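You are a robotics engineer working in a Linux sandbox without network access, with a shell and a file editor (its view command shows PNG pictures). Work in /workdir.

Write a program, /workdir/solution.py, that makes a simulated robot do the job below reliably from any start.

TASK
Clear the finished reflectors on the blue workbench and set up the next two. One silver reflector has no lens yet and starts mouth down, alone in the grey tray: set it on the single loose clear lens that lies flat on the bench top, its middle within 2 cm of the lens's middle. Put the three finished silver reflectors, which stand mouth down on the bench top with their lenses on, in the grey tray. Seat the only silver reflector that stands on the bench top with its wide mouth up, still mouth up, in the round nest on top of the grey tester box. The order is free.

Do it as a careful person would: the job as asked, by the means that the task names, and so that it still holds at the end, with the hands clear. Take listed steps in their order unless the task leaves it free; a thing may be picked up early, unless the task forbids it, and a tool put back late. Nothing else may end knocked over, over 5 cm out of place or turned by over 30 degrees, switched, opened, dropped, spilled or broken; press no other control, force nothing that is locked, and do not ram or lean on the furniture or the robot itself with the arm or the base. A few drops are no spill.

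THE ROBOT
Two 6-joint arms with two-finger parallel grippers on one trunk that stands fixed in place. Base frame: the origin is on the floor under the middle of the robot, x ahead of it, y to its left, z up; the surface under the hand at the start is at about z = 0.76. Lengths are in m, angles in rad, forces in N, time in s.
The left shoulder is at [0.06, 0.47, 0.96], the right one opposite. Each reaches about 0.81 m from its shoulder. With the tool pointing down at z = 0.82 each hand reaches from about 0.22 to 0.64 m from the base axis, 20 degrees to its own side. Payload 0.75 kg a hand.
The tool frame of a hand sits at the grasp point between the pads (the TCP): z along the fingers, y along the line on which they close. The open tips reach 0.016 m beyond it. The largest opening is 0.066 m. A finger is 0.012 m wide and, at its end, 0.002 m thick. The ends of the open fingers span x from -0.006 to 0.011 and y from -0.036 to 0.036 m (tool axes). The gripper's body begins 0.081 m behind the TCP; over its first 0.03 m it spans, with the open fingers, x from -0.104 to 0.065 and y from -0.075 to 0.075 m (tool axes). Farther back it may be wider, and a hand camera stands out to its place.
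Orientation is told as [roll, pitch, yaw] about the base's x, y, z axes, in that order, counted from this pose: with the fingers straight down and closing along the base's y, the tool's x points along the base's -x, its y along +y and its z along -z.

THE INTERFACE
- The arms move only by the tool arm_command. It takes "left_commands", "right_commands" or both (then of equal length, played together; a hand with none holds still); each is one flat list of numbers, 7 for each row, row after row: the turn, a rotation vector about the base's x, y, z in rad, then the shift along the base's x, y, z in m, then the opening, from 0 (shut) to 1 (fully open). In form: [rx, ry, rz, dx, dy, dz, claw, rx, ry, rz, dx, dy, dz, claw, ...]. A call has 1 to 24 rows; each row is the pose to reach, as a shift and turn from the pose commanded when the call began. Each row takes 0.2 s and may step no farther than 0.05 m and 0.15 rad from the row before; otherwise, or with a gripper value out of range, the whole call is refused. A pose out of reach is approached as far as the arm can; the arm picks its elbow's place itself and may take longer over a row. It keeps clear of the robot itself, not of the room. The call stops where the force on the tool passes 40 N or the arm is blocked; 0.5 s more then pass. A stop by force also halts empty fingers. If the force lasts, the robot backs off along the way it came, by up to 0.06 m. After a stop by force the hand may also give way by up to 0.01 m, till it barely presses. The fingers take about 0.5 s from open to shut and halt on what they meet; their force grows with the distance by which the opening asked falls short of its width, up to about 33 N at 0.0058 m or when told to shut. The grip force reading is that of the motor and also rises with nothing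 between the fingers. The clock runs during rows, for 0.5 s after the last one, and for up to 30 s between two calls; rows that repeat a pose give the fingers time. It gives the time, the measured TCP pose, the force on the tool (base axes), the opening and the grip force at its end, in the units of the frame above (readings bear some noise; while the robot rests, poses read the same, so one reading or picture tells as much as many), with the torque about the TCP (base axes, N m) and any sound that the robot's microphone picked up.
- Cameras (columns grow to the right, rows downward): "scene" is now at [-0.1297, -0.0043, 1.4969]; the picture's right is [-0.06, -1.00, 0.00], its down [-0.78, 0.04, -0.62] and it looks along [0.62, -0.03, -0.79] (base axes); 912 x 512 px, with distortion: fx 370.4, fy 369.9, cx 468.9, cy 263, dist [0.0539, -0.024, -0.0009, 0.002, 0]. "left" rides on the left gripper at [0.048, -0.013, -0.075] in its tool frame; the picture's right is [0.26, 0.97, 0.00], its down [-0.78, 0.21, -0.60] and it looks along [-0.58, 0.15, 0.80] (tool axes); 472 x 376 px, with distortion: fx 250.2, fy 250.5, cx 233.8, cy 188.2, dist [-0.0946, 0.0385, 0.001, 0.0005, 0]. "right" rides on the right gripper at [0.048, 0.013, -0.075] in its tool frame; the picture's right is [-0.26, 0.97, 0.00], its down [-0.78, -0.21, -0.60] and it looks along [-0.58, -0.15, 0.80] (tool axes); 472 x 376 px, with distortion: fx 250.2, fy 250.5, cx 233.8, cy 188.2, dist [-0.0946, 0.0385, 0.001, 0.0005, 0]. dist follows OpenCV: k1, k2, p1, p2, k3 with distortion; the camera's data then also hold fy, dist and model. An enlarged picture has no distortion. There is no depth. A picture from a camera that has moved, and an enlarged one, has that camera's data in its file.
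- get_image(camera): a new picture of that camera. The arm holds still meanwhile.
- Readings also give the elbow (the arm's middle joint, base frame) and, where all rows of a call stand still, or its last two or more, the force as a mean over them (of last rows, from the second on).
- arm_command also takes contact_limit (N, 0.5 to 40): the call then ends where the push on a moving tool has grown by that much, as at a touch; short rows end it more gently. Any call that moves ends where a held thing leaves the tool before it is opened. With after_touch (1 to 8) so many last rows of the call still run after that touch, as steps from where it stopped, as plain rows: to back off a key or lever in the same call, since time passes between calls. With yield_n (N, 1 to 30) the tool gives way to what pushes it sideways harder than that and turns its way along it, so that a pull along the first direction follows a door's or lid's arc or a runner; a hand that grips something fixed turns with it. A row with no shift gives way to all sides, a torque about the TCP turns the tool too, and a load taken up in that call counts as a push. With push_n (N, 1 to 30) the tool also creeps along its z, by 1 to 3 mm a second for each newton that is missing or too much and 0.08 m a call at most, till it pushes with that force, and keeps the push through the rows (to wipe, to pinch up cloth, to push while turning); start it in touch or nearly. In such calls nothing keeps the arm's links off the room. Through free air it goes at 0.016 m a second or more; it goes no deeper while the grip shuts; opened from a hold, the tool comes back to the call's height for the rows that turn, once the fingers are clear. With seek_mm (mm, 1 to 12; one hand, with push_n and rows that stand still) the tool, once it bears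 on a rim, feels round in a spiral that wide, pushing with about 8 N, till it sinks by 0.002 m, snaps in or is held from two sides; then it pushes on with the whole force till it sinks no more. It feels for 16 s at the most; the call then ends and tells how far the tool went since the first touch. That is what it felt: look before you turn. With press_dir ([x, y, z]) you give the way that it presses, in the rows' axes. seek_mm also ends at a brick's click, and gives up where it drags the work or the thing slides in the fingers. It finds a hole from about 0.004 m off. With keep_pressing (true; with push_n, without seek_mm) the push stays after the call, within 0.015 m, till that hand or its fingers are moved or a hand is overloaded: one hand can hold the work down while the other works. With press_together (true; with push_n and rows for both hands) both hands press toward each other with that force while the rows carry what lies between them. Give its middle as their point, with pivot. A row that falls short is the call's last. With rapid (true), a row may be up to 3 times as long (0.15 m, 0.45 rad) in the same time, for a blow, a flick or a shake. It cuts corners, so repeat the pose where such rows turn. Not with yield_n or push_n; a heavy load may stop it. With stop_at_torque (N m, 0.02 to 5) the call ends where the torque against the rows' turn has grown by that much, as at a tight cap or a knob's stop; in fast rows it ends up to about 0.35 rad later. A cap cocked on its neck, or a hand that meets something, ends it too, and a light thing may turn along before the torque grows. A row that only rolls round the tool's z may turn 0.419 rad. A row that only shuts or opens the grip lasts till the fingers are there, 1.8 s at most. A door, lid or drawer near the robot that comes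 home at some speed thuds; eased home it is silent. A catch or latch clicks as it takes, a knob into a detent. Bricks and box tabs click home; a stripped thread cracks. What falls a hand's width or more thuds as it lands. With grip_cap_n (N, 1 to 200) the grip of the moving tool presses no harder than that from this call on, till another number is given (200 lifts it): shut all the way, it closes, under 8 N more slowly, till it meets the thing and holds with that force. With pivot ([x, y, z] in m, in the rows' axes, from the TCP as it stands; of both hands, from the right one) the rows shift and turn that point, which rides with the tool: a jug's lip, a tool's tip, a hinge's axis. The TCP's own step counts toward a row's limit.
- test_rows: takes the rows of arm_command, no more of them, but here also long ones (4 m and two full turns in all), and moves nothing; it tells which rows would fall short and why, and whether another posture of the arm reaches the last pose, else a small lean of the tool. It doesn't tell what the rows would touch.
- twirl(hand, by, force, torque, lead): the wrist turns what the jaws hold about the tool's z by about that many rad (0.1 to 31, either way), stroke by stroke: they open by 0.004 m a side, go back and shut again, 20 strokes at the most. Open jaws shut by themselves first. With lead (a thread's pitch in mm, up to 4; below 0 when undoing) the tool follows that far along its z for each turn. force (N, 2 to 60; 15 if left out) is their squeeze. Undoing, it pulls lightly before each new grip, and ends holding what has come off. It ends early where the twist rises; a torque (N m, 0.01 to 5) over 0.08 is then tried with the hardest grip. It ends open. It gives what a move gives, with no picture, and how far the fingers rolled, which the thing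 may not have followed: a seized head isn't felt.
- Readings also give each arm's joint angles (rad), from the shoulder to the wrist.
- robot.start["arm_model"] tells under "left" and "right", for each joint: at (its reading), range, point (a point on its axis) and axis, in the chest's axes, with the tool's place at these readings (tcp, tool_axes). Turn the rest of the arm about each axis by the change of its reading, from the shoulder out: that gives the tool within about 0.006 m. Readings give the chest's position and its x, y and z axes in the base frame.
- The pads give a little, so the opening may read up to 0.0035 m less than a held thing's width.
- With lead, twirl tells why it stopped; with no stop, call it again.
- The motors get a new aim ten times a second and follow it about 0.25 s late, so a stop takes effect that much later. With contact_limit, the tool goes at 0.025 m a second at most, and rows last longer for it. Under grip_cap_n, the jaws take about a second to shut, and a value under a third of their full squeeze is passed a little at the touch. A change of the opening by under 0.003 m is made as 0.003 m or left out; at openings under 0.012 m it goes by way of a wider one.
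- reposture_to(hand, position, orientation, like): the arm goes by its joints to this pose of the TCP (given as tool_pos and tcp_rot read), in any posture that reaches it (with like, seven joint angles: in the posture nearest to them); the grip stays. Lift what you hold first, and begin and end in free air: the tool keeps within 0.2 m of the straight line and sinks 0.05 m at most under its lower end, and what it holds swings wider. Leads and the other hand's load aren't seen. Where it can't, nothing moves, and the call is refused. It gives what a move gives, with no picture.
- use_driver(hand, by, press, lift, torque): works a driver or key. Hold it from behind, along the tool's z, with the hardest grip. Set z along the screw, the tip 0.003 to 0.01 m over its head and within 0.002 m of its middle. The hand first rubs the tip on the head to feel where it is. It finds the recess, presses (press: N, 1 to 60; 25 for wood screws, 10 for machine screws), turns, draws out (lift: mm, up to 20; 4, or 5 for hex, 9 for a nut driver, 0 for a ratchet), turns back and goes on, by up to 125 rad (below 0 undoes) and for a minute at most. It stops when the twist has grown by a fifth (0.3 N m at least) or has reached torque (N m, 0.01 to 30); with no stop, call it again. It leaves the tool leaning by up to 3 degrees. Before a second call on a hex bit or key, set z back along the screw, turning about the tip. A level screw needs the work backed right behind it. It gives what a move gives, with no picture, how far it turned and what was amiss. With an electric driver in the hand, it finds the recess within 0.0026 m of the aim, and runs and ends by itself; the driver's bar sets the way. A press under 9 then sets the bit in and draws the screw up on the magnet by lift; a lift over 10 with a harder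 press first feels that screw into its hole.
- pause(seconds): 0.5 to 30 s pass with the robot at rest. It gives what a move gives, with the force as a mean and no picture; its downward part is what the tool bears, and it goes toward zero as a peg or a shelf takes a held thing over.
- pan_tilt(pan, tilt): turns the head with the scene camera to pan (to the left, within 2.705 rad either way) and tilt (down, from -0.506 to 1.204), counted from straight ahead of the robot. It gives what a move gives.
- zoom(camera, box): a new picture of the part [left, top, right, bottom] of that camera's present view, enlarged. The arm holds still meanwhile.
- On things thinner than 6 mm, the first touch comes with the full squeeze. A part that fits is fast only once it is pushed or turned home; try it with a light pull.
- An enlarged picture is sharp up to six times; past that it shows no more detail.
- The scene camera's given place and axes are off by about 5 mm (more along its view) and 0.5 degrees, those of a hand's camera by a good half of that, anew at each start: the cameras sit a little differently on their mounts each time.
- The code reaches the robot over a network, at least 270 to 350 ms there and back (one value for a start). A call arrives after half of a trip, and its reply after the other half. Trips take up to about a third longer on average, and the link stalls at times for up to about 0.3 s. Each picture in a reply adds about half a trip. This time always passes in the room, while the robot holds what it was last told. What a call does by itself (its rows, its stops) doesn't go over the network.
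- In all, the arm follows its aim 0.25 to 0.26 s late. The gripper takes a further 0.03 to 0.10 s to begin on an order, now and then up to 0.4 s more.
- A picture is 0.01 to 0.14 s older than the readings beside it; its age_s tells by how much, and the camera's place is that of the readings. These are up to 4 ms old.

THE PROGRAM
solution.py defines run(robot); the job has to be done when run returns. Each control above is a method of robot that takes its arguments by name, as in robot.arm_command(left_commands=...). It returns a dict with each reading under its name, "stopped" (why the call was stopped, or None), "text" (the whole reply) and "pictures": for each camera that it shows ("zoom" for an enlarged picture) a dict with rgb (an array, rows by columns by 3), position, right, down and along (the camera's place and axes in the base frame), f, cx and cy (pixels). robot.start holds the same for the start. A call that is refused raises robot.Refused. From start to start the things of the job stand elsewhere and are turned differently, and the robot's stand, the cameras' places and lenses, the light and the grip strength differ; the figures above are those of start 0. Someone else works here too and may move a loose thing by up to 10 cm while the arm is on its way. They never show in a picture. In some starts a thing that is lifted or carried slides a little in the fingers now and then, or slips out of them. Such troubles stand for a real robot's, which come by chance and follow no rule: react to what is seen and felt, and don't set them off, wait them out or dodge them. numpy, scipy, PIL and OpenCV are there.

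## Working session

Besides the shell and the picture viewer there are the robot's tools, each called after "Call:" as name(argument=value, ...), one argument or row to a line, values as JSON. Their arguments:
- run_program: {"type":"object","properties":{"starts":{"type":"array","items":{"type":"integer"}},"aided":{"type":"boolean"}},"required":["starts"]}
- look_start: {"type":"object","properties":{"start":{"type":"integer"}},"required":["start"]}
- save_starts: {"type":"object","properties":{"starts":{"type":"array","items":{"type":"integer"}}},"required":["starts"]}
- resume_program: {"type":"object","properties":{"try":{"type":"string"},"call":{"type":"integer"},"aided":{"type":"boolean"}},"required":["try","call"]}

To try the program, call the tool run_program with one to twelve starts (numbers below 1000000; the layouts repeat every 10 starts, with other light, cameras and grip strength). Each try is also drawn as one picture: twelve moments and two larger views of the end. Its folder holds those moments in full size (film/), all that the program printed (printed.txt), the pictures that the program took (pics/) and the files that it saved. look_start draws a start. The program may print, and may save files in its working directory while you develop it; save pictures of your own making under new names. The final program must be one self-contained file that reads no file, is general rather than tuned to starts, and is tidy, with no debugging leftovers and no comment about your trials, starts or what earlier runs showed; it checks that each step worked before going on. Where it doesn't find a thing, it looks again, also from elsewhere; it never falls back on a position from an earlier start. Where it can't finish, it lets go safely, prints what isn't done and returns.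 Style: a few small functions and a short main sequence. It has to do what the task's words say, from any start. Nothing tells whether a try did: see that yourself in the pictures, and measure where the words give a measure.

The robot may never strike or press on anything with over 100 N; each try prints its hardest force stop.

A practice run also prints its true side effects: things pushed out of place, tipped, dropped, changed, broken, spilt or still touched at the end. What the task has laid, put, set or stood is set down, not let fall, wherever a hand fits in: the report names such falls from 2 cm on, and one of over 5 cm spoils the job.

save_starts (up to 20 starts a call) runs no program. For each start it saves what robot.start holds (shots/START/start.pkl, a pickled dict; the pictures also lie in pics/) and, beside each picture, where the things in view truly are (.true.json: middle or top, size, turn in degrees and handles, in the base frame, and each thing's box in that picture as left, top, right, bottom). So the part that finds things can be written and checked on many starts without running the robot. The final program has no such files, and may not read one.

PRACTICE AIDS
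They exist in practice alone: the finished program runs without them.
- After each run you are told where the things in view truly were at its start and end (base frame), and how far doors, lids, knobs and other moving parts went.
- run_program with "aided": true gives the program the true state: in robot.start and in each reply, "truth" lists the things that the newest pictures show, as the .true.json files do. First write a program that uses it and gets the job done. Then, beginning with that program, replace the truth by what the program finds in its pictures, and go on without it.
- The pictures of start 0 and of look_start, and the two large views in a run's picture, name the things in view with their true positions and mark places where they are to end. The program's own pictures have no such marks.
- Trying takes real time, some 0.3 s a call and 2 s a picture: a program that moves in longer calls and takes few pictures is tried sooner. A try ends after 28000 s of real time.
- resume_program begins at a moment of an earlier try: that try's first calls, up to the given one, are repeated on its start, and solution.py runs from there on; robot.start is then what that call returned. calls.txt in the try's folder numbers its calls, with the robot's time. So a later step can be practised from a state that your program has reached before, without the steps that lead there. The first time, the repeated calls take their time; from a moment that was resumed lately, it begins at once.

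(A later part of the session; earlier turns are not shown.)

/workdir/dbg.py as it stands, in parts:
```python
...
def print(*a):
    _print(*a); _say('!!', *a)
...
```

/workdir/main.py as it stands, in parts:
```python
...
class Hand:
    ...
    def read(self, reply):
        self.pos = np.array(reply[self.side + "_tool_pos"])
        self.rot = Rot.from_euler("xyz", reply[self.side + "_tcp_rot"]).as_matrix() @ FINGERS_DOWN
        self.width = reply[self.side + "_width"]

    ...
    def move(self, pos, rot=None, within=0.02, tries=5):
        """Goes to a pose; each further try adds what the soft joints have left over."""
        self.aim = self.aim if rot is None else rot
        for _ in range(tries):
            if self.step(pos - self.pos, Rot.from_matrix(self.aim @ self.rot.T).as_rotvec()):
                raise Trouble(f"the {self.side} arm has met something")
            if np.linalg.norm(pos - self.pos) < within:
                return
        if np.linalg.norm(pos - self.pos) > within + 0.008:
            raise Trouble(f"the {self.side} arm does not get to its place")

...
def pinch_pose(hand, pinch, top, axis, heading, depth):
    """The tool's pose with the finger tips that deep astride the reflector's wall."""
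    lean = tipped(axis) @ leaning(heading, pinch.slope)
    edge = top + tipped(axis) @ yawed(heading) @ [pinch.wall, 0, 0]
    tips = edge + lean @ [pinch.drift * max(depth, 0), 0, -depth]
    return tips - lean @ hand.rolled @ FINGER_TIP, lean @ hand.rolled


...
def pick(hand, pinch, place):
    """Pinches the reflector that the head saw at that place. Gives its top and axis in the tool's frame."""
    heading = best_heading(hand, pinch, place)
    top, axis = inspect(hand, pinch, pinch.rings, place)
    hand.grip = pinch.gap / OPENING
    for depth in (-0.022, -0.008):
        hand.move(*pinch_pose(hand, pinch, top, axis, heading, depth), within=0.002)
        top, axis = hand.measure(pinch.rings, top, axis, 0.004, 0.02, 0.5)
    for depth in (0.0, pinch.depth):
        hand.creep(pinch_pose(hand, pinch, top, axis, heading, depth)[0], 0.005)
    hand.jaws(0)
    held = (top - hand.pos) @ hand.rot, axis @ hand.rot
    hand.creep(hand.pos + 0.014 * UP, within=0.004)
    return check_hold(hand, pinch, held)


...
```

```bash
cd /workdir && python - <<'EOF'
s=open('main.py').read()
def rep(a,b,n=1):
    global s
    assert s.count(a)==n,(a,s.count(a))
    s=s.replace(a,b)
rep('''    for depth in (-0.022, -0.008):
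        hand.move(*pinch_pose(hand, pinch, top, axis, heading, depth), within=0.002)
''','''    for depth, within in ((-0.024, 0.007), (-0.01, 0.004)):
        hand.move(*pinch_pose(hand, pinch, top, axis, heading, depth), within=within)
''')
rep('> within + 0.008:','> within + 0.012:')
open('main.py','w').write(s)
EOF
cat main.py dbg.py > solution.py
```

```text
(no output)
```

Call:
run_program(
  starts=[112,1039,2454,30016,47,583],
)

```text
start 112: the program ran to its end; ended at 388 s after 292 calls; force stops 0; side effects: none; picture: runs/011_start112/film.png
truly, at the start (base frame, m): reflector middle [0.578, 0.067, 0.787], turned -61.0 degrees; unbagged clear lens middle [0.338, 0.066, 0.761], turned 70.0 degrees; finished reflector middle [0.385, 0.165, 0.786], turned -90.0 degrees; grey work tray top [0.62, 0.07, 0.764], turned -88.0 degrees; finished reflector middle [0.45, 0.255, 0.786], turned -50.0 degrees; finished reflector middle [0.345, 0.265, 0.786], turned -10.0 degrees; reflector middle [0.454, -0.277, 0.783], turned 164.0 degrees; tester nest top [0.59, -0.305, 0.805], turned -90.0 degrees; clear lens middle [0.385, 0.165, 0.761], turned -90.0 degrees; clear lens middle [0.345, 0.265, 0.761], turned -10.0 degrees; bagged clear lens middle [0.391, -0.095, 0.774], turned -5.0 degrees; bagged clear lens middle [0.388, -0.096, 0.772], turned -22.0 degrees; bagged clear lens middle [0.386, -0.093, 0.769], turned -39.0 degrees; bagged clear lens middle [0.383, -0.095, 0.767], turned -56.0 degrees; clear lens middle [0.45, 0.255, 0.761], turned -50.0 degrees; bagged clear lens middle [0.381, -0.092, 0.764], turned -73.0 degrees
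truly, at the end (base frame, m): reflector middle [0.336, 0.063, 0.786], turned -12.0 degrees; unbagged clear lens middle [0.338, 0.066, 0.761], turned 70.0 degrees; finished reflector middle [0.57, 0.068, 0.79], turned -152.0 degrees; grey work tray top [0.619, 0.07, 0.764], turned -88.0 degrees; finished reflector middle [0.659, 0.158, 0.79], turned -104.0 degrees; finished reflector middle [0.572, 0.153, 0.79], turned -80.0 degrees; reflector middle [0.591, -0.306, 0.828], turned 166.0 degrees; tester nest top [0.59, -0.305, 0.805], turned -90.0 degrees; front flap of the packing carton middle [0.397, 0.448, 0.899], turned to 35.0 degrees (shut -90.0, open 120.0); felt polishing stick middle [0.29, 0.437, 0.77], turned -88.0 degrees; rubber stamp middle [0.335, -0.495, 0.799], turned -90.0 degrees; ink pad middle [0.405, -0.395, 0.768], turned -90.0 degrees; sponge middle [0.325, 0.57, 0.771]; right flap of the packing carton middle [0.566, 0.36, 0.905], turned to 30.0 degrees (shut -90.0, open 120.0); count button middle [0.408, -0.562, 0.799], slid to -0.0 (shut 0.0, open 0.003); left flap of the packing carton middle [0.535, 0.576, 0.907], turned to 25.0 degrees (shut -90.0, open 120.0)
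truly, parts that move: front flap of the packing carton turns from -90 (shut) to 120 (open) degrees: 35 at the start, 35 to 35 on the way, 35 at the end; right flap of the packing carton turns from -90 (shut) to 120 (open) degrees: 30 at the start, 30 to 30 on the way, 30 at the end; count button slides from 0 (shut) to 3 (open) mm: -0 at the start, -0 to -0 on the way, -0 at the end; back flap of the packing carton turns from -90 (shut) to 120 (open) degrees: 20 at the start, 20 to 20 on the way, 20 at the end; left flap of the packing carton turns from -90 (shut) to 120 (open) degrees: 25 at the start, 25 to 25 on the way, 25 at the end; power switch turns from -12 (shut) to 12 (open) degrees: -12 at the start, -12 to -12 on the way, -12 at the end; test button slides from 0 (shut) to 3 (open) mm: -0 at the start, -0 to -0 on the way, -0 at the end; sensor arm turns from 0 (shut) to 120 (open) degrees: 120 at the start, 120 to 120 on the way, 120 at the end

start 1039: the program ran to its end; ended at 403 s after 295 calls; force stops 0; side effects: none; picture: runs/011_start1039/film.png
truly, at the start (base frame, m): reflector middle [0.578, 0.067, 0.787], turned -61.0 degrees; unbagged clear lens middle [0.387, 0.062, 0.761], turned 37.0 degrees; finished reflector middle [0.385, 0.165, 0.786], turned -90.0 degrees; grey work tray top [0.62, 0.07, 0.764], turned -88.0 degrees; finished reflector middle [0.45, 0.255, 0.786], turned -50.0 degrees; finished reflector middle [0.345, 0.265, 0.786], turned -10.0 degrees; reflector middle [0.321, -0.268, 0.783], turned -32.0 degrees; tester nest top [0.59, -0.305, 0.805], turned -90.0 degrees; clear lens middle [0.345, 0.265, 0.761], turned -10.0 degrees; clear lens middle [0.385, 0.165, 0.761], turned -90.0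 degrees; front flap of the packing carton middle [0.397, 0.449, 0.899], turned to 35.0 degrees (shut -90.0, open 120.0); clear lens middle [0.45, 0.255, 0.761], turned -50.0 degrees; right flap of the packing carton middle [0.565, 0.36, 0.905], turned to 30.0 degrees (shut -90.0, open 120.0); bagged clear lens middle [0.391, -0.095, 0.774], turned -5.0 degrees; bagged clear lens middle [0.388, -0.096, 0.772], turned -22.0 degrees; bagged clear lens middle [0.386, -0.093, 0.769], turned -39.0 degrees
truly, at the end (base frame, m): reflector middle [0.395, 0.06, 0.786], turned -16.0 degrees; unbagged clear lens middle [0.387, 0.061, 0.761], turned 37.0 degrees; finished reflector middle [0.574, 0.071, 0.79], turned -152.0 degrees; grey work tray top [0.619, 0.07, 0.764], turned -88.0 degrees; finished reflector middle [0.652, 0.161, 0.79], turned -111.0 degrees; finished reflector middle [0.569, 0.16, 0.79], turned -77.0 degrees; reflector middle [0.588, -0.305, 0.828], turned -21.0 degrees; tester nest top [0.59, -0.305, 0.805], turned -90.0 degrees; front flap of the packing carton middle [0.397, 0.449, 0.899], turned to 35.0 degrees (shut -90.0, open 120.0); rubber stamp middle [0.335, -0.495, 0.799], turned -90.0 degrees; felt polishing stick middle [0.29, 0.437, 0.77], turned -88.0 degrees; ink pad middle [0.405, -0.395, 0.768], turned -90.0 degrees; count button middle [0.408, -0.562, 0.799], slid to -0.0 (shut 0.0, open 0.003); right flap of the packing carton middle [0.565, 0.36, 0.905], turned to 30.0 degrees (shut -90.0, open 120.0); reset button middle [0.408, -0.598, 0.799], slid to -0.0 (shut 0.0, open 0.003); sponge middle [0.325, 0.57, 0.771]
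truly, parts that move: front flap of the packing carton turns from -90 (shut) to 120 (open) degrees: 35 at the start, 35 to 35 on the way, 35 at the end; right flap of the packing carton turns from -90 (shut) to 120 (open) degrees: 30 at the start, 30 to 30 on the way, 30 at the end; count button slides from 0 (shut) to 3 (open) mm: -0 at the start, -0 to -0 on the way, -0 at the end; reset button slides from 0 (shut) to 3 (open) mm: -0 at the start, -0 to -0 on the way, -0 at the end; back flap of the packing carton turns from -90 (shut) to 120 (open) degrees: 20 at the start, 20 to 20 on the way, 20 at the end; power switch turns from -12 (shut) to 12 (open) degrees: -12 at the start, -12 to -12 on the way, -12 at the end; test button slides from 0 (shut) to 3 (open) mm: -0 at the start, -0 to -0 on the way, -0 at the end; sensor arm turns from 0 (shut) to 120 (open) degrees: 120 at the start, 120 to 120 on the way, 120 at the end

start 2454: the program ran to its end; ended at 366 s after 285 calls; force stops 0; side effects: none; picture: runs/011_start2454/film.png
truly, at the start (base frame, m): reflector middle [0.578, 0.067, 0.787], turned -61.0 degrees; unbagged clear lens middle [0.44, 0.063, 0.761], turned 67.0 degrees; finished reflector middle [0.385, 0.165, 0.786], turned -90.0 degrees; grey work tray top [0.62, 0.07, 0.764], turned -88.0 degrees; finished reflector middle [0.45, 0.255, 0.786], turned -50.0 degrees; finished reflector middle [0.345, 0.265, 0.786], turned -10.0 degrees; reflector middle [0.363, -0.249, 0.783], turned 51.0 degrees; tester nest top [0.59, -0.305, 0.805], turned -90.0 degrees; right flap of the packing carton middle [0.566, 0.36, 0.905], turned to 30.0 degrees (shut -90.0, open 120.0); front flap of the packing carton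 middle [0.397, 0.448, 0.899], turned to 35.0 degrees (shut -90.0, open 120.0); bagged clear lens middle [0.391, -0.095, 0.774], turned -5.0 degrees; bagged clear lens middle [0.388, -0.096, 0.772], turned -22.0 degrees; bagged clear lens middle [0.386, -0.093, 0.769], turned -39.0 degrees; bagged clear lens middle [0.383, -0.095, 0.767], turned -56.0 degrees; bagged clear lens middle [0.381, -0.092, 0.764], turned -73.0 degrees; bagged clear lens middle [0.379, -0.093, 0.762], turned -90.0 degrees
truly, at the end (base frame, m): reflector middle [0.446, 0.06, 0.786], turned -36.0 degrees; unbagged clear lens middle [0.44, 0.063, 0.761], turned 67.0 degrees; finished reflector middle [0.579, 0.07, 0.79], turned -150.0 degrees; grey work tray top [0.62, 0.07, 0.764], turned -88.0 degrees; finished reflector middle [0.658, 0.162, 0.79], turned -107.0 degrees; finished reflector middle [0.575, 0.154, 0.79], turned -83.0 degrees; reflector middle [0.59, -0.306, 0.828], turned 62.0 degrees; tester nest top [0.59, -0.305, 0.805], turned -90.0 degrees; front flap of the packing carton middle [0.397, 0.448, 0.899], turned to 35.0 degrees (shut -90.0, open 120.0); rubber stamp middle [0.335, -0.495, 0.799], turned -90.0 degrees; felt polishing stick middle [0.29, 0.437, 0.77], turned -88.0 degrees; ink pad middle [0.405, -0.395, 0.768], turned -90.0 degrees; count button middle [0.408, -0.562, 0.799], slid to -0.0 (shut 0.0, open 0.003); right flap of the packing carton middle [0.566, 0.36, 0.905], turned to 30.0 degrees (shut -90.0, open 120.0); reset button middle [0.408, -0.598, 0.799], slid to -0.0 (shut 0.0, open 0.003); sponge middle [0.325, 0.57, 0.771]
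truly, parts that move: right flap of the packing carton turns from -90 (shut) to 120 (open) degrees: 30 at the start, 30 to 30 on the way, 30 at the end; front flap of the packing carton turns from -90 (shut) to 120 (open) degrees: 35 at the start, 35 to 35 on the way, 35 at the end; count button slides from 0 (shut) to 3 (open) mm: -0 at the start, -0 to -0 on the way, -0 at the end; back flap of the packing carton turns from -90 (shut) to 120 (open) degrees: 20 at the start, 20 to 20 on the way, 20 at the end; reset button slides from 0 (shut) to 3 (open) mm: -0 at the start, -0 to -0 on the way, -0 at the end; power switch turns from -12 (shut) to 12 (open) degrees: -12 at the start, -12 to -12 on the way, -12 at the end; test button slides from 0 (shut) to 3 (open) mm: -0 at the start, -0 to -0 on the way, -0 at the end; sensor arm turns from 0 (shut) to 120 (open) degrees: 120 at the start, 120 to 120 on the way, 120 at the end

start 30016: the program ran to its end; ended at 381 s after 292 calls; force stops 0; side effects: none; picture: runs/011_start30016/film.png
truly, at the start (base frame, m): reflector middle [0.578, 0.067, 0.787], turned -61.0 degrees; unbagged clear lens middle [0.446, 0.057, 0.761], turned 155.0 degrees; finished reflector middle [0.385, 0.165, 0.786], turned -90.0 degrees; grey work tray top [0.62, 0.07, 0.764], turned -88.0 degrees; finished reflector middle [0.45, 0.255, 0.786], turned -50.0 degrees; finished reflector middle [0.345, 0.265, 0.786], turned -10.0 degrees; reflector middle [0.45, -0.221, 0.783], turned -99.0 degrees; tester nest top [0.59, -0.305, 0.805], turned -90.0 degrees; clear lens middle [0.385, 0.165, 0.761], turned -90.0 degrees; clear lens middle [0.345, 0.265, 0.761], turned -10.0 degrees; front flap of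 the packing carton middle [0.397, 0.448, 0.899], turned to 35.0 degrees (shut -90.0, open 120.0); right flap of the packing carton middle [0.566, 0.36, 0.905], turned to 30.0 degrees (shut -90.0, open 120.0); clear lens middle [0.45, 0.255, 0.761], turned -50.0 degrees; bagged clear lens middle [0.391, -0.095, 0.774], turned -5.0 degrees; bagged clear lens middle [0.388, -0.096, 0.772], turned -22.0 degrees; bagged clear lens middle [0.386, -0.093, 0.769], turned -39.0 degrees
truly, at the end (base frame, m): reflector middle [0.448, 0.061, 0.786], turned -49.0 degrees; unbagged clear lens middle [0.446, 0.057, 0.761], turned 155.0 degrees; finished reflector middle [0.574, 0.069, 0.79], turned -150.0 degrees; grey work tray top [0.619, 0.07, 0.764], turned -88.0 degrees; finished reflector middle [0.655, 0.161, 0.79], turned -106.0 degrees; finished reflector middle [0.569, 0.16, 0.79], turned -78.0 degrees; reflector middle [0.59, -0.304, 0.828], turned -99.0 degrees; tester nest top [0.59, -0.305, 0.805], turned -90.0 degrees; front flap of the packing carton middle [0.397, 0.448, 0.899], turned to 35.0 degrees (shut -90.0, open 120.0); rubber stamp middle [0.335, -0.495, 0.799], turned -90.0 degrees; felt polishing stick middle [0.29, 0.437, 0.77], turned -88.0 degrees; ink pad middle [0.405, -0.395, 0.768], turned -90.0 degrees; count button middle [0.408, -0.562, 0.799], slid to -0.0 (shut 0.0, open 0.003); right flap of the packing carton middle [0.566, 0.36, 0.905], turned to 30.0 degrees (shut -90.0, open 120.0); reset button middle [0.408, -0.598, 0.799], slid to -0.0 (shut 0.0, open 0.003); sponge middle [0.325, 0.57, 0.771]
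truly, parts that move: front flap of the packing carton turns from -90 (shut) to 120 (open) degrees: 35 at the start, 35 to 35 on the way, 35 at the end; right flap of the packing carton turns from -90 (shut) to 120 (open) degrees: 30 at the start, 30 to 30 on the way, 30 at the end; count button slides from 0 (shut) to 3 (open) mm: -0 at the start, -0 to -0 on the way, -0 at the end; back flap of the packing carton turns from -90 (shut) to 120 (open) degrees: 20 at the start, 20 to 20 on the way, 20 at the end; reset button slides from 0 (shut) to 3 (open) mm: -0 at the start, -0 to -0 on the way, -0 at the end; power switch turns from -12 (shut) to 12 (open) degrees: -12 at the start, -12 to -12 on the way, -12 at the end; test button slides from 0 (shut) to 3 (open) mm: -0 at the start, -0 to -0 on the way, -0 at the end; sensor arm turns from 0 (shut) to 120 (open) degrees: 120 at the start, 120 to 120 on the way, 120 at the end

start 47: the program ran to its end; ended at 390 s after 294 calls; force stops 0; side effects: none; picture: runs/011_start47/film.png
truly, at the start (base frame, m): reflector middle [0.578, 0.067, 0.787], turned -61.0 degrees; unbagged clear lens middle [0.465, 0.085, 0.761], turned -90.0 degrees; finished reflector middle [0.385, 0.165, 0.786], turned -90.0 degrees; grey work tray top [0.62, 0.07, 0.764], turned -88.0 degrees; finished reflector middle [0.45, 0.255, 0.786], turned -50.0 degrees; finished reflector middle [0.345, 0.265, 0.786], turned -10.0 degrees; reflector middle [0.453, -0.267, 0.783], turned -130.0 degrees; tester nest top [0.59, -0.305, 0.805], turned -90.0 degrees; bagged clear lens middle [0.391, -0.095, 0.774], turned -5.0 degrees; bagged clear lens middle [0.388, -0.096, 0.772], turned -22.0 degrees; bagged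 clear lens middle [0.386, -0.093, 0.769], turned -39.0 degrees; bagged clear lens middle [0.383, -0.095, 0.767], turned -56.0 degrees; bagged clear lens middle [0.381, -0.092, 0.764], turned -73.0 degrees; bagged clear lens middle [0.379, -0.093, 0.762], turned -90.0 degrees; lens bag middle [0.404, -0.084, 0.77]; clear lens middle [0.385, 0.165, 0.761], turned -90.0 degrees
truly, at the end (base frame, m): reflector middle [0.465, 0.088, 0.786], turned -27.0 degrees; unbagged clear lens middle [0.465, 0.085, 0.761], turned -90.0 degrees; finished reflector middle [0.577, 0.072, 0.79], turned -154.0 degrees; grey work tray top [0.62, 0.07, 0.764], turned -88.0 degrees; finished reflector middle [0.657, 0.161, 0.79], turned -107.0 degrees; finished reflector middle [0.573, 0.161, 0.79], turned -79.0 degrees; reflector middle [0.591, -0.305, 0.828], turned -119.0 degrees; tester nest top [0.59, -0.305, 0.805], turned -90.0 degrees; front flap of the packing carton middle [0.397, 0.448, 0.899], turned to 35.0 degrees (shut -90.0, open 120.0); rubber stamp middle [0.335, -0.495, 0.799], turned -90.0 degrees; felt polishing stick middle [0.29, 0.437, 0.77], turned -88.0 degrees; ink pad middle [0.405, -0.395, 0.768], turned -90.0 degrees; count button middle [0.408, -0.562, 0.799], slid to -0.0 (shut 0.0, open 0.003); right flap of the packing carton middle [0.566, 0.36, 0.905], turned to 30.0 degrees (shut -90.0, open 120.0); reset button middle [0.408, -0.598, 0.799], slid to -0.0 (shut 0.0, open 0.003); sponge middle [0.325, 0.57, 0.771]
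truly, parts that move: front flap of the packing carton turns from -90 (shut) to 120 (open) degrees: 35 at the start, 35 to 35 on the way, 35 at the end; count button slides from 0 (shut) to 3 (open) mm: -0 at the start, -0 to -0 on the way, -0 at the end; right flap of the packing carton turns from -90 (shut) to 120 (open) degrees: 30 at the start, 30 to 30 on the way, 30 at the end; reset button slides from 0 (shut) to 3 (open) mm: -0 at the start, -0 to -0 on the way, -0 at the end; back flap of the packing carton turns from -90 (shut) to 120 (open) degrees: 20 at the start, 20 to 20 on the way, 20 at the end; power switch turns from -12 (shut) to 12 (open) degrees: -12 at the start, -12 to -12 on the way, -12 at the end; test button slides from 0 (shut) to 3 (open) mm: -0 at the start, -0 to -0 on the way, -0 at the end; sensor arm turns from 0 (shut) to 120 (open) degrees: 120 at the start, 120 to 120 on the way, 120 at the end

start 583: the program ran to its end; ended at 368 s after 286 calls; force stops 0; side effects: none; picture: runs/011_start583/film.png
truly, at the start (base frame, m): reflector middle [0.578, 0.067, 0.787], turned -61.0 degrees; unbagged clear lens middle [0.429, 0.064, 0.761], turned 90.0 degrees; finished reflector middle [0.385, 0.165, 0.786], turned -90.0 degrees; grey work tray top [0.62, 0.07, 0.764], turned -88.0 degrees; finished reflector middle [0.45, 0.255, 0.786], turned -50.0 degrees; finished reflector middle [0.345, 0.265, 0.786], turned -10.0 degrees; reflector middle [0.417, -0.235, 0.783], turned 160.0 degrees; tester nest top [0.59, -0.305, 0.805], turned -90.0 degrees; front flap of the packing carton middle [0.397, 0.448, 0.899], turned to 35.0 degrees (shut -90.0, open 120.0); right flap of the packing carton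 middle [0.566, 0.36, 0.905], turned to 30.0 degrees (shut -90.0, open 120.0); bagged clear lens middle [0.391, -0.095, 0.774], turned -5.0 degrees; bagged clear lens middle [0.388, -0.096, 0.772], turned -22.0 degrees; bagged clear lens middle [0.386, -0.093, 0.769], turned -39.0 degrees; bagged clear lens middle [0.383, -0.095, 0.767], turned -56.0 degrees; bagged clear lens middle [0.381, -0.092, 0.764], turned -73.0 degrees; lens bag middle [0.404, -0.084, 0.77]
truly, at the end (base frame, m): reflector middle [0.433, 0.064, 0.786], turned -34.0 degrees; unbagged clear lens middle [0.429, 0.065, 0.761], turned 91.0 degrees; finished reflector middle [0.573, 0.067, 0.79], turned -147.0 degrees; grey work tray top [0.62, 0.07, 0.764], turned -88.0 degrees; finished reflector middle [0.653, 0.158, 0.79], turned -110.0 degrees; finished reflector middle [0.568, 0.155, 0.79], turned -80.0 degrees; reflector middle [0.591, -0.306, 0.828], turned 167.0 degrees; tester nest top [0.59, -0.305, 0.805], turned -90.0 degrees; front flap of the packing carton middle [0.397, 0.448, 0.899], turned to 35.0 degrees (shut -90.0, open 120.0); rubber stamp middle [0.335, -0.495, 0.799], turned -90.0 degrees; felt polishing stick middle [0.29, 0.437, 0.77], turned -88.0 degrees; ink pad middle [0.405, -0.395, 0.768], turned -90.0 degrees; count button middle [0.408, -0.562, 0.799], slid to -0.0 (shut 0.0, open 0.003); right flap of the packing carton middle [0.566, 0.36, 0.905], turned to 30.0 degrees (shut -90.0, open 120.0); sponge middle [0.325, 0.57, 0.771]; left flap of the packing carton middle [0.535, 0.576, 0.907], turned to 25.0 degrees (shut -90.0, open 120.0)
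truly, parts that move: front flap of the packing carton turns from -90 (shut) to 120 (open) degrees: 35 at the start, 35 to 35 on the way, 35 at the end; right flap of the packing carton turns from -90 (shut) to 120 (open) degrees: 30 at the start, 30 to 30 on the way, 30 at the end; count button slides from 0 (shut) to 3 (open) mm: -0 at the start, -0 to -0 on the way, -0 at the end; back flap of the packing carton turns from -90 (shut) to 120 (open) degrees: 20 at the start, 20 to 20 on the way, 20 at the end; left flap of the packing carton turns from -90 (shut) to 120 (open) degrees: 25 at the start, 25 to 25 on the way, 25 at the end; power switch turns from -12 (shut) to 12 (open) degrees: -12 at the start, -12 to -12 on the way, -12 at the end; test button slides from 0 (shut) to 3 (open) mm: -0 at the start, -0 to -0 on the way, -0 at the end; sensor arm turns from 0 (shut) to 120 (open) degrees: 120 at the start, 120 to 120 on the way, 120 at the end
```

```bash
cd /workdir && cp main.py main_v4.py
grep -hE '!!|TEXT' runs/011*/dbg.txt | cut -c1-160
python - <<'EOF'
import glob,pickle,re,numpy as np,collections
D=collections.defaultdict(list); sl=[]; mv=[]
for d in sorted(glob.glob('/workdir/runs/009_*')+glob.glob('/workdir/runs/01[01]_*')):
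    for e in pickle.load(open(d+'/log.pkl','rb')): D[(e['n'],e['spread'])].append(e['score'])
    T=open(d+'/dbg.txt').read()
    h=[(float(m[0]),float(m[1]),float(m[2]),float(m[3]),float(m[4])) for m in re.findall(r'check_hold edge (\S+) \S+ (\S+) axis \[ ?(\S+) +(\S+) ?\] w (\S+)',T)]
    h=np.array(h); sl+=list(h[1::2]-h[::2]); mv+=list(h)
for k,v in D.items(): print(k,len(v),np.round(np.percentile(v,[0,5,50,100]),2))
print('change',np.round(np.percentile(sl,[0,50,100],axis=0),1)); mv=np.array(mv)
for sel in (mv[:,1]>-15,mv[:,1]<-15): print(np.round(np.percentile(mv[sel],[0,5,50,95,100],axis=0),1))
EOF
```

```text
(84, 0.004) 90 [0.79 0.88 0.96 1.  ]
(96, 0.014) 16 [0.75 0.79 0.9  1.  ]
(136, 0.014) 61 [0.77 0.81 0.91 0.97]
(136, 0.004) 120 [0.65 0.72 0.78 0.88]
(136, 0.005) 120 [0.55 0.62 0.72 0.8 ]
(104, 0.014) 15 [0.95 0.95 0.96 0.98]
(112, 0.014) 15 [0.79 0.8  0.85 0.91]
(112, 0.004) 30 [0.67 0.7  0.73 0.78]
(112, 0.005) 30 [0.56 0.58 0.63 0.68]
change [[-0.6 -2.9 -1.2 -0.3 -0.4]
 [ 0.   0.   0.   0.4  0. ]
 [ 0.3  1.5  1.2  1.5  0. ]]
[[ -1.4 -13.2  -1.4   0.7   3. ]
 [ -1.2 -12.2  -0.9   1.6   3.2]
 [ -1.   -9.4   0.    2.9   3.5]
 [ -0.6  -7.7   1.    4.5   3.7]
 [ -0.5  -7.4   1.4   5.1   3.8]]
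[[ -1.7 -22.1  -3.1  -2.4   1.9]
 [ -1.4 -21.4  -2.1  -2.2   1.9]
 [ -0.6 -19.8  -0.6  -1.6   2.7]
 [  0.2 -18.1   2.7  -0.8   3.2]
 [  0.3 -16.9   4.3  -0.7   3.2]]
```

```bash
cd /workdir && sed -n '/^# -* a hand/,$p' main.py
```

```text
# ---------------------------------------------------------------- a hand

class Hand:
    def __init__(self, robot, side):
        self.robot, self.side, self.grip = robot, side, 1.0
        self.mirror = np.array([1, SIDE[side], 1])
        self.shoulder = SHOULDER * self.mirror
        self.rolled = FINGERS_DOWN @ yawed(SIDE[side] * np.pi / 2)
        self.read(robot.start)
        self.aim = self.rot
        self.view = robot.start["pictures"][side]
        self.mount = np.array([self.view["position"] - self.pos, *self.axes(self.view)]) @ self.rot
        self.mount_error = np.zeros(3)
        self.sightings = []

    @staticmethod
    def axes(pic):
        return np.array([pic["right"], pic["down"], pic["along"]])

    def read(self, reply):
        self.pos = np.array(reply[self.side + "_tool_pos"])
        self.rot = Rot.from_euler("xyz", reply[self.side + "_tcp_rot"]).as_matrix() @ FINGERS_DOWN
        self.width = reply[self.side + "_width"]

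    def step(self, shift, turn=np.zeros(3), pace=0.03, hold=0, **options):
        n = int(np.ceil(max(1, np.linalg.norm(shift) / pace, np.linalg.norm(turn) / 0.12)))
        shares = np.minimum(np.arange(1, n + hold + 1) / n, 1)[:24]
        rows = [[*(turn * share), *(shift * share), self.grip] for share in shares]
        reply = self.robot.arm_command(**{self.side + "_commands": np.ravel(rows).tolist()}, **options)
        self.read(reply)
        return reply["stopped"]

    def move(self, pos, rot=None, within=0.02, tries=5):
        """Goes to a pose; each further try adds what the soft joints have left over."""
        self.aim = self.aim if rot is None else rot
        for _ in range(tries):
            if self.step(pos - self.pos, Rot.from_matrix(self.aim @ self.rot.T).as_rotvec()):
                raise Trouble(f"the {self.side} arm has met something")
            if np.linalg.norm(pos - self.pos) < within:
                return
        if np.linalg.norm(pos - self.pos) > within + 0.012:
            raise Trouble(f"the {self.side} arm does not get to its place")

    def creep(self, pos, stride=0.007, within=0.0015):
        """Keeps to a straight line by short, corrected steps."""
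        n = int(np.ceil(np.linalg.norm(pos - self.pos) / stride))
        for point in np.linspace(self.pos, pos, n + 1)[1:-1]:
            self.move(point, tries=1)
        self.move(pos, within=within, tries=3)

    def jaws(self, width):
        self.grip = width / OPENING
        self.step(np.zeros(3), hold=2, grip_cap_n=20)

    def holds(self):
        return self.grip == 0 and self.width > 0.0015

    def overreach(self, pos, rot):
        return np.linalg.norm(pos - WRIST_TO_TCP * rot[:, 2] - self.shoulder) - WRIST_REACH

    def park(self):
        """Goes up, then out of the head camera's view."""
        self.move(self.pos - max(0, 0.98 - self.pos[2]) * self.aim[:, 2] / -self.aim[2, 2])
        self.move(PARK * self.mirror, self.rolled)

    def picture(self, points, margin):
        offset, right, down, along = self.mount @ self.rot.T
        view = dict(self.view, position=self.pos + offset, right=right, down=down, along=along)
        pic = zoom_on(self.robot, self.side, view, points, margin)
        self.rot = Rot.from_matrix(self.axes(pic).T @ self.mount[1:]).as_matrix()
        self.pos = pic["position"] - self.rot @ self.mount[0]
        return dict(pic, position=pic["position"] - self.rot @ self.mount_error)

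    def calibrate(self):
        """Measures where the camera really sits, from the open fingers seen against several backgrounds."""
        fits = []
        for lean in (0.3, 0.6, 0.9):
            self.move(np.array([0.33, 0.2, 1.05]) * self.mirror, leaning(0, lean) @ FINGERS_DOWN)
            finger = FINGER_CORNERS + [0, self.width / 2, 0]
            pic = self.picture(self.pos + self.rot @ FINGER_TIP, 0.45)
            outline = line_outline([finger, finger * [1, -1, 1]], 14)
            place, _, share = fit_outline(pic, outline, self.pos, self.rot, 0.004, [0, 0, 0])
            fits.append((place - self.pos) @ self.rot)
        self.mount_error = np.median(fits, 0)

    def measure(self, rings, top, axis, spread, tilt, least):
        """The top and the axis of a thing near the guess, as the hand's camera sees them."""
        outline = ring_outline(rings, self.pos + self.rot @ self.mount[0] - top)
        pic = self.picture(top + outline[0] @ tipped(axis).T, 0.03 + 12 * spread)
        top, turn, share = fit_outline(pic, outline, top, tipped(axis), spread, [tilt, tilt, 0])
        if share < least:
            raise Trouble(f"the {self.side} hand does not see the thing where it should be")
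        return top, turn[:, 2]

    def own_frame(self, place):
        """A place seen by the head and the true vertical there, in terms of this arm's readings."""
        if not self.sightings:
            return place, UP
        _, offset, axis = min(reversed(self.sightings), key=lambda s: apart(s[0], place))
        return place + offset, axis


# ---------------------------------------------------------------- picking up and setting down

def pinch_pose(hand, pinch, top, axis, heading, depth):
    """The tool's pose with the finger tips that deep astride the reflector's wall."""
    lean = tipped(axis) @ leaning(heading, pinch.slope)
    edge = top + tipped(axis) @ yawed(heading) @ [pinch.wall, 0, 0]
    tips = edge + lean @ [pinch.drift * max(depth, 0), 0, -depth]
    return tips - lean @ hand.rolled @ FINGER_TIP, lean @ hand.rolled


def best_heading(hand, pinch, place):
    """As far as the reach allows, the wrist keeps toward the trunk: bent, and off the things at the bench's ends."""
    top = at_height(place, BENCH + 0.07)
    for heading in np.linspace(bearing(top), bearing(top - hand.shoulder), 9):
        if hand.overreach(*pinch_pose(hand, pinch, top, UP, heading, 0)) < -0.1:
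            break
    return heading


def inspect(hand, pinch, rings, place, rise=0.0):
    """Measures a thing that the head has found from above a reflector's place there, and notes the difference."""
    top, axis = hand.own_frame(place)
    pos, rot = pinch_pose(hand, pinch, top + rise * UP, axis, best_heading(hand, pinch, place), -0.06)
    hand.grip = 0.8
    hand.move(pos - 0.06 * rot[:, 2], rot)
    hand.move(pos)
    top, axis = hand.measure(rings, top, axis, 0.014, 0.07, 0.6)
    hand.sightings.append((place, top - place, axis))
    return top, axis


def pick(hand, pinch, place):
    """Pinches the reflector that the head saw at that place. Gives its top and axis in the tool's frame."""
    heading = best_heading(hand, pinch, place)
    top, axis = inspect(hand, pinch, pinch.rings, place)
    hand.grip = pinch.gap / OPENING
    for depth, within in ((-0.024, 0.007), (-0.01, 0.004)):
        hand.move(*pinch_pose(hand, pinch, top, axis, heading, depth), within=within)
        top, axis = hand.measure(pinch.rings, top, axis, 0.004, 0.02, 0.5)
    for depth in (0.0, pinch.depth):
        hand.creep(pinch_pose(hand, pinch, top, axis, heading, depth)[0], 0.005)
    hand.jaws(0)
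    held = (top - hand.pos) @ hand.rot, axis @ hand.rot
    hand.creep(hand.pos + 0.014 * UP, within=0.004)
    return check_hold(hand, pinch, held)


def check_hold(hand, pinch, held):
    """Measures anew how the reflector sits in the fingers."""
    if not hand.holds():
        raise Trouble("the fingers are empty")
    top, axis = hand.measure(pinch.rings, hand.pos + hand.rot @ held[0], hand.rot @ held[1], 0.005, 0.08, 0.45)
    return (top - hand.pos) @ hand.rot, axis @ hand.rot


def holding_pose(hand, pinch, held, bottom):
    """The tool's pose that stands the held reflector there, tipped a little where the reach needs it."""
    top, axis = hand.own_frame(bottom + REFLECTOR_HEIGHT * UP)
    heading = best_heading(hand, pinch, bottom)
    upright = leaning(heading, pinch.slope) @ hand.rolled
    upright = tipped(axis, upright @ held[1]) @ upright
    for extra in np.radians(np.arange(0, 13)):
        rot = leaning(heading, extra) @ yawed(-heading) @ upright
        if hand.overreach(top - rot @ held[0], rot) < -0.002:
            return top - rot @ held[0], rot
    raise Trouble("the place is out of reach")


def way_round(start, goal, obstacles):
    """The point to pass on the shortest way that keeps clear of the obstacles, or None if there is none."""
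    grid = np.mgrid[-0.1:0.101:0.02, -0.1:0.101:0.02, 0:1].reshape(3, -1).T
    for via in sorted((start + goal) / 2 + grid, key=lambda p: apart(p, start) + apart(p, goal) + 0.1 * apart(p, (start + goal) / 2)):
        way = np.vstack([np.linspace(start, via, 20), np.linspace(via, goal, 20)])
        if abs(via[1]) <= max(abs(start[1]), abs(goal[1])) and all(apart(way, o).min() > 0.072 for o in obstacles):
            return via
    return None


def carry(hand, pinch, held, start, goal, height, obstacles):
    """Carries the reflector over the goal with its bottom at that height, or over the obstacles if it must."""
    via = way_round(start, goal, obstacles)
    if via is None:
        via, height = (start + goal) / 2, max(height, BENCH + 0.066)
    lifted, halfway, over = (holding_pose(hand, pinch, held, at_height(p, height)) for p in (start, via, goal))
    hand.creep(at_height(hand.pos, lifted[0][2]), 0.012, 0.004)
    hand.move(*halfway)
    hand.move(*over, within=0.005)
    return check_hold(hand, pinch, held)


def lower(hand, place, travel):
    """Goes down over the place till the held thing bears, which shows as the hand stays behind its command."""
    start = hand.pos[2]
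    for asked in np.arange(0.003, travel, 0.003):
        if hand.step(at_height(0.7 * (place - hand.pos), -0.003)) or asked - (start - hand.pos[2]) > 0.005:
            return True
    return False


def set_down(hand, pinch, held, goal):
    """Stands the held reflector with its bottom at the goal."""
    pos, rot = holding_pose(hand, pinch, held, goal)
    hand.move(at_height(pos, hand.pos[2]), rot, within=0.003)
    hand.creep(pos + 0.011 * UP, within=0.003)
    if not hand.holds():
        raise Trouble("the fingers are empty")
    if not lower(hand, pos, 0.035):
        raise Trouble("nothing bears the reflector")


def let_go(hand, pinch):
    """Eases off, opens just enough and rises straight out, since a slanting way would drag the reflector along."""
    hand.step(0.008 * UP)
    hand.jaws(0.7 * pinch.gap)
    way_out = unit(UP - 0.4 * hand.aim[:, 2])
    hand.creep(hand.pos + 0.005 * way_out, within=0.0025)
    hand.grip = pinch.gap / OPENING
    hand.creep(hand.pos + 1.2 * pinch.depth * way_out, 0.006, 0.004)
    hand.move(hand.pos + 0.04 * way_out)


def transfer(hand, pinch, place, goal, height, obstacles):
    """Moves one reflector and parks the hand."""
    try:
        held = pick(hand, pinch, place)
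        held = carry(hand, pinch, held, place, goal, height, obstacles)
        set_down(hand, pinch, held, goal)
    except Trouble as trouble:
        print(f"Trying again: {trouble}.")
        if hand.holds():
            hand.step(-0.012 * UP)
            lower(hand, hand.pos, 0.1)
    let_go(hand, pinch)
    hand.park()


# ---------------------------------------------------------------- the job

def in_tray(tray, place):
    return (abs((place - tray[0]) @ tray[1])[:2] < TRAY_HALF - 0.025).all()


def tray_spot(hand, tray, necks, count):
    """Packs that many more reflectors as near to the arm as they fit; gives the farthest of their spots."""
    grid = np.mgrid[-1:1:19j, -1:1:37j, 0:1].reshape(3, -1).T * np.r_[TRAY_HALF - 0.051, 0]
    spots, spot = at_height(tray[0], BENCH + TRAY_FLOOR) + grid @ tray[1].T, None
    for neck in necks:
        spots = spots[apart(spots, neck) > 0.082]
    while count and len(spots):
        spot = spots[np.argmin(apart(spots, hand.shoulder))]
        spots, count = spots[apart(spots, spot) > 0.084], count - 1
    return spot


def survey(pic):
    tray, necks = find_tray(pic), find_necks(pic)
    return (tray, necks, find_lens(pic, necks)) if tray and len(necks) == 4 else None


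def clear_bench(head, hand):
    """Sets the bare reflector on the lens and the finished ones in the tray."""
    known = lens = None
    for _ in range(12):
        tray, necks, loose = head.search(survey, 0.14, "the tray and four standing reflectors")
        if known is None:
            necks.sort(key=lambda neck: apart(neck, tray[0]))
        else:
            necks = [necks[i] for i in linear_sum_assignment(np.sqrt(apart(np.array(known)[:, None], necks)))[1]]
        known, lens = list(necks), lens if loose is None else loose
        if lens is None:
            lens = head.search(lambda pic: find_lens(pic, necks), 0.1, "the loose lens")
        waiting = [i for i in (1, 2, 3) if not in_tray(tray, necks[i])]
        if apart(necks[0], lens) > 0.012:
            if apart(necks[0], lens) > 0.08:
                inspect(hand, BY_NECK, LENS_RINGS, lens, 0.02)
                hand.move(hand.pos + 0.04 * UP)
            transfer(hand, BY_NECK, necks[0], lens, BENCH + 0.043, necks[1:])
            known[0] = lens
        elif waiting:
            i = min(waiting, key=lambda k: apart(necks[k], tray[0]))
            others = necks[:i] + necks[i + 1:]
            spot = tray_spot(hand, tray, others, len(waiting))
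            transfer(hand, BY_NECK, necks[i], spot, BENCH + 0.043, others)
            known[i] = spot
        else:
            return
    raise Trouble("too many tries")


def seat_in_nest(head, hand):
    """Seats the mouth-up reflector in the tester's nest."""
    nest = head.search(find_nest, -0.2, "the tester's nest")
    floor = nest - NEST_DEPTH * UP
    for _ in range(5):
        pic = head.picture(-0.2)
        seated = find_mouth(pic, floor[2] + REFLECTOR_HEIGHT)
        if seated is not None and apart(seated, nest) < 0.008:
            return
        inspect(hand, BY_MOUTH, NEST_RINGS, nest)
        hand.park()
        place = head.search(lambda pic: find_mouth(pic, BENCH + REFLECTOR_HEIGHT), -0.2, "the mouth-up reflector")
        transfer(hand, BY_MOUTH, place, floor, nest[2] + 0.012, [])
    raise Trouble("too many tries")


def run(robot):
    left, right = Hand(robot, "left"), Hand(robot, "right")
    for hand in (left, right):
        hand.calibrate()
        hand.park()
    head = Head(robot)
    for job, hand in ((clear_bench, left), (seat_in_nest, right)):
        try:
            job(head, hand)
        except Trouble as trouble:
            print(f"Not done: {job.__doc__} ({trouble})")
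```

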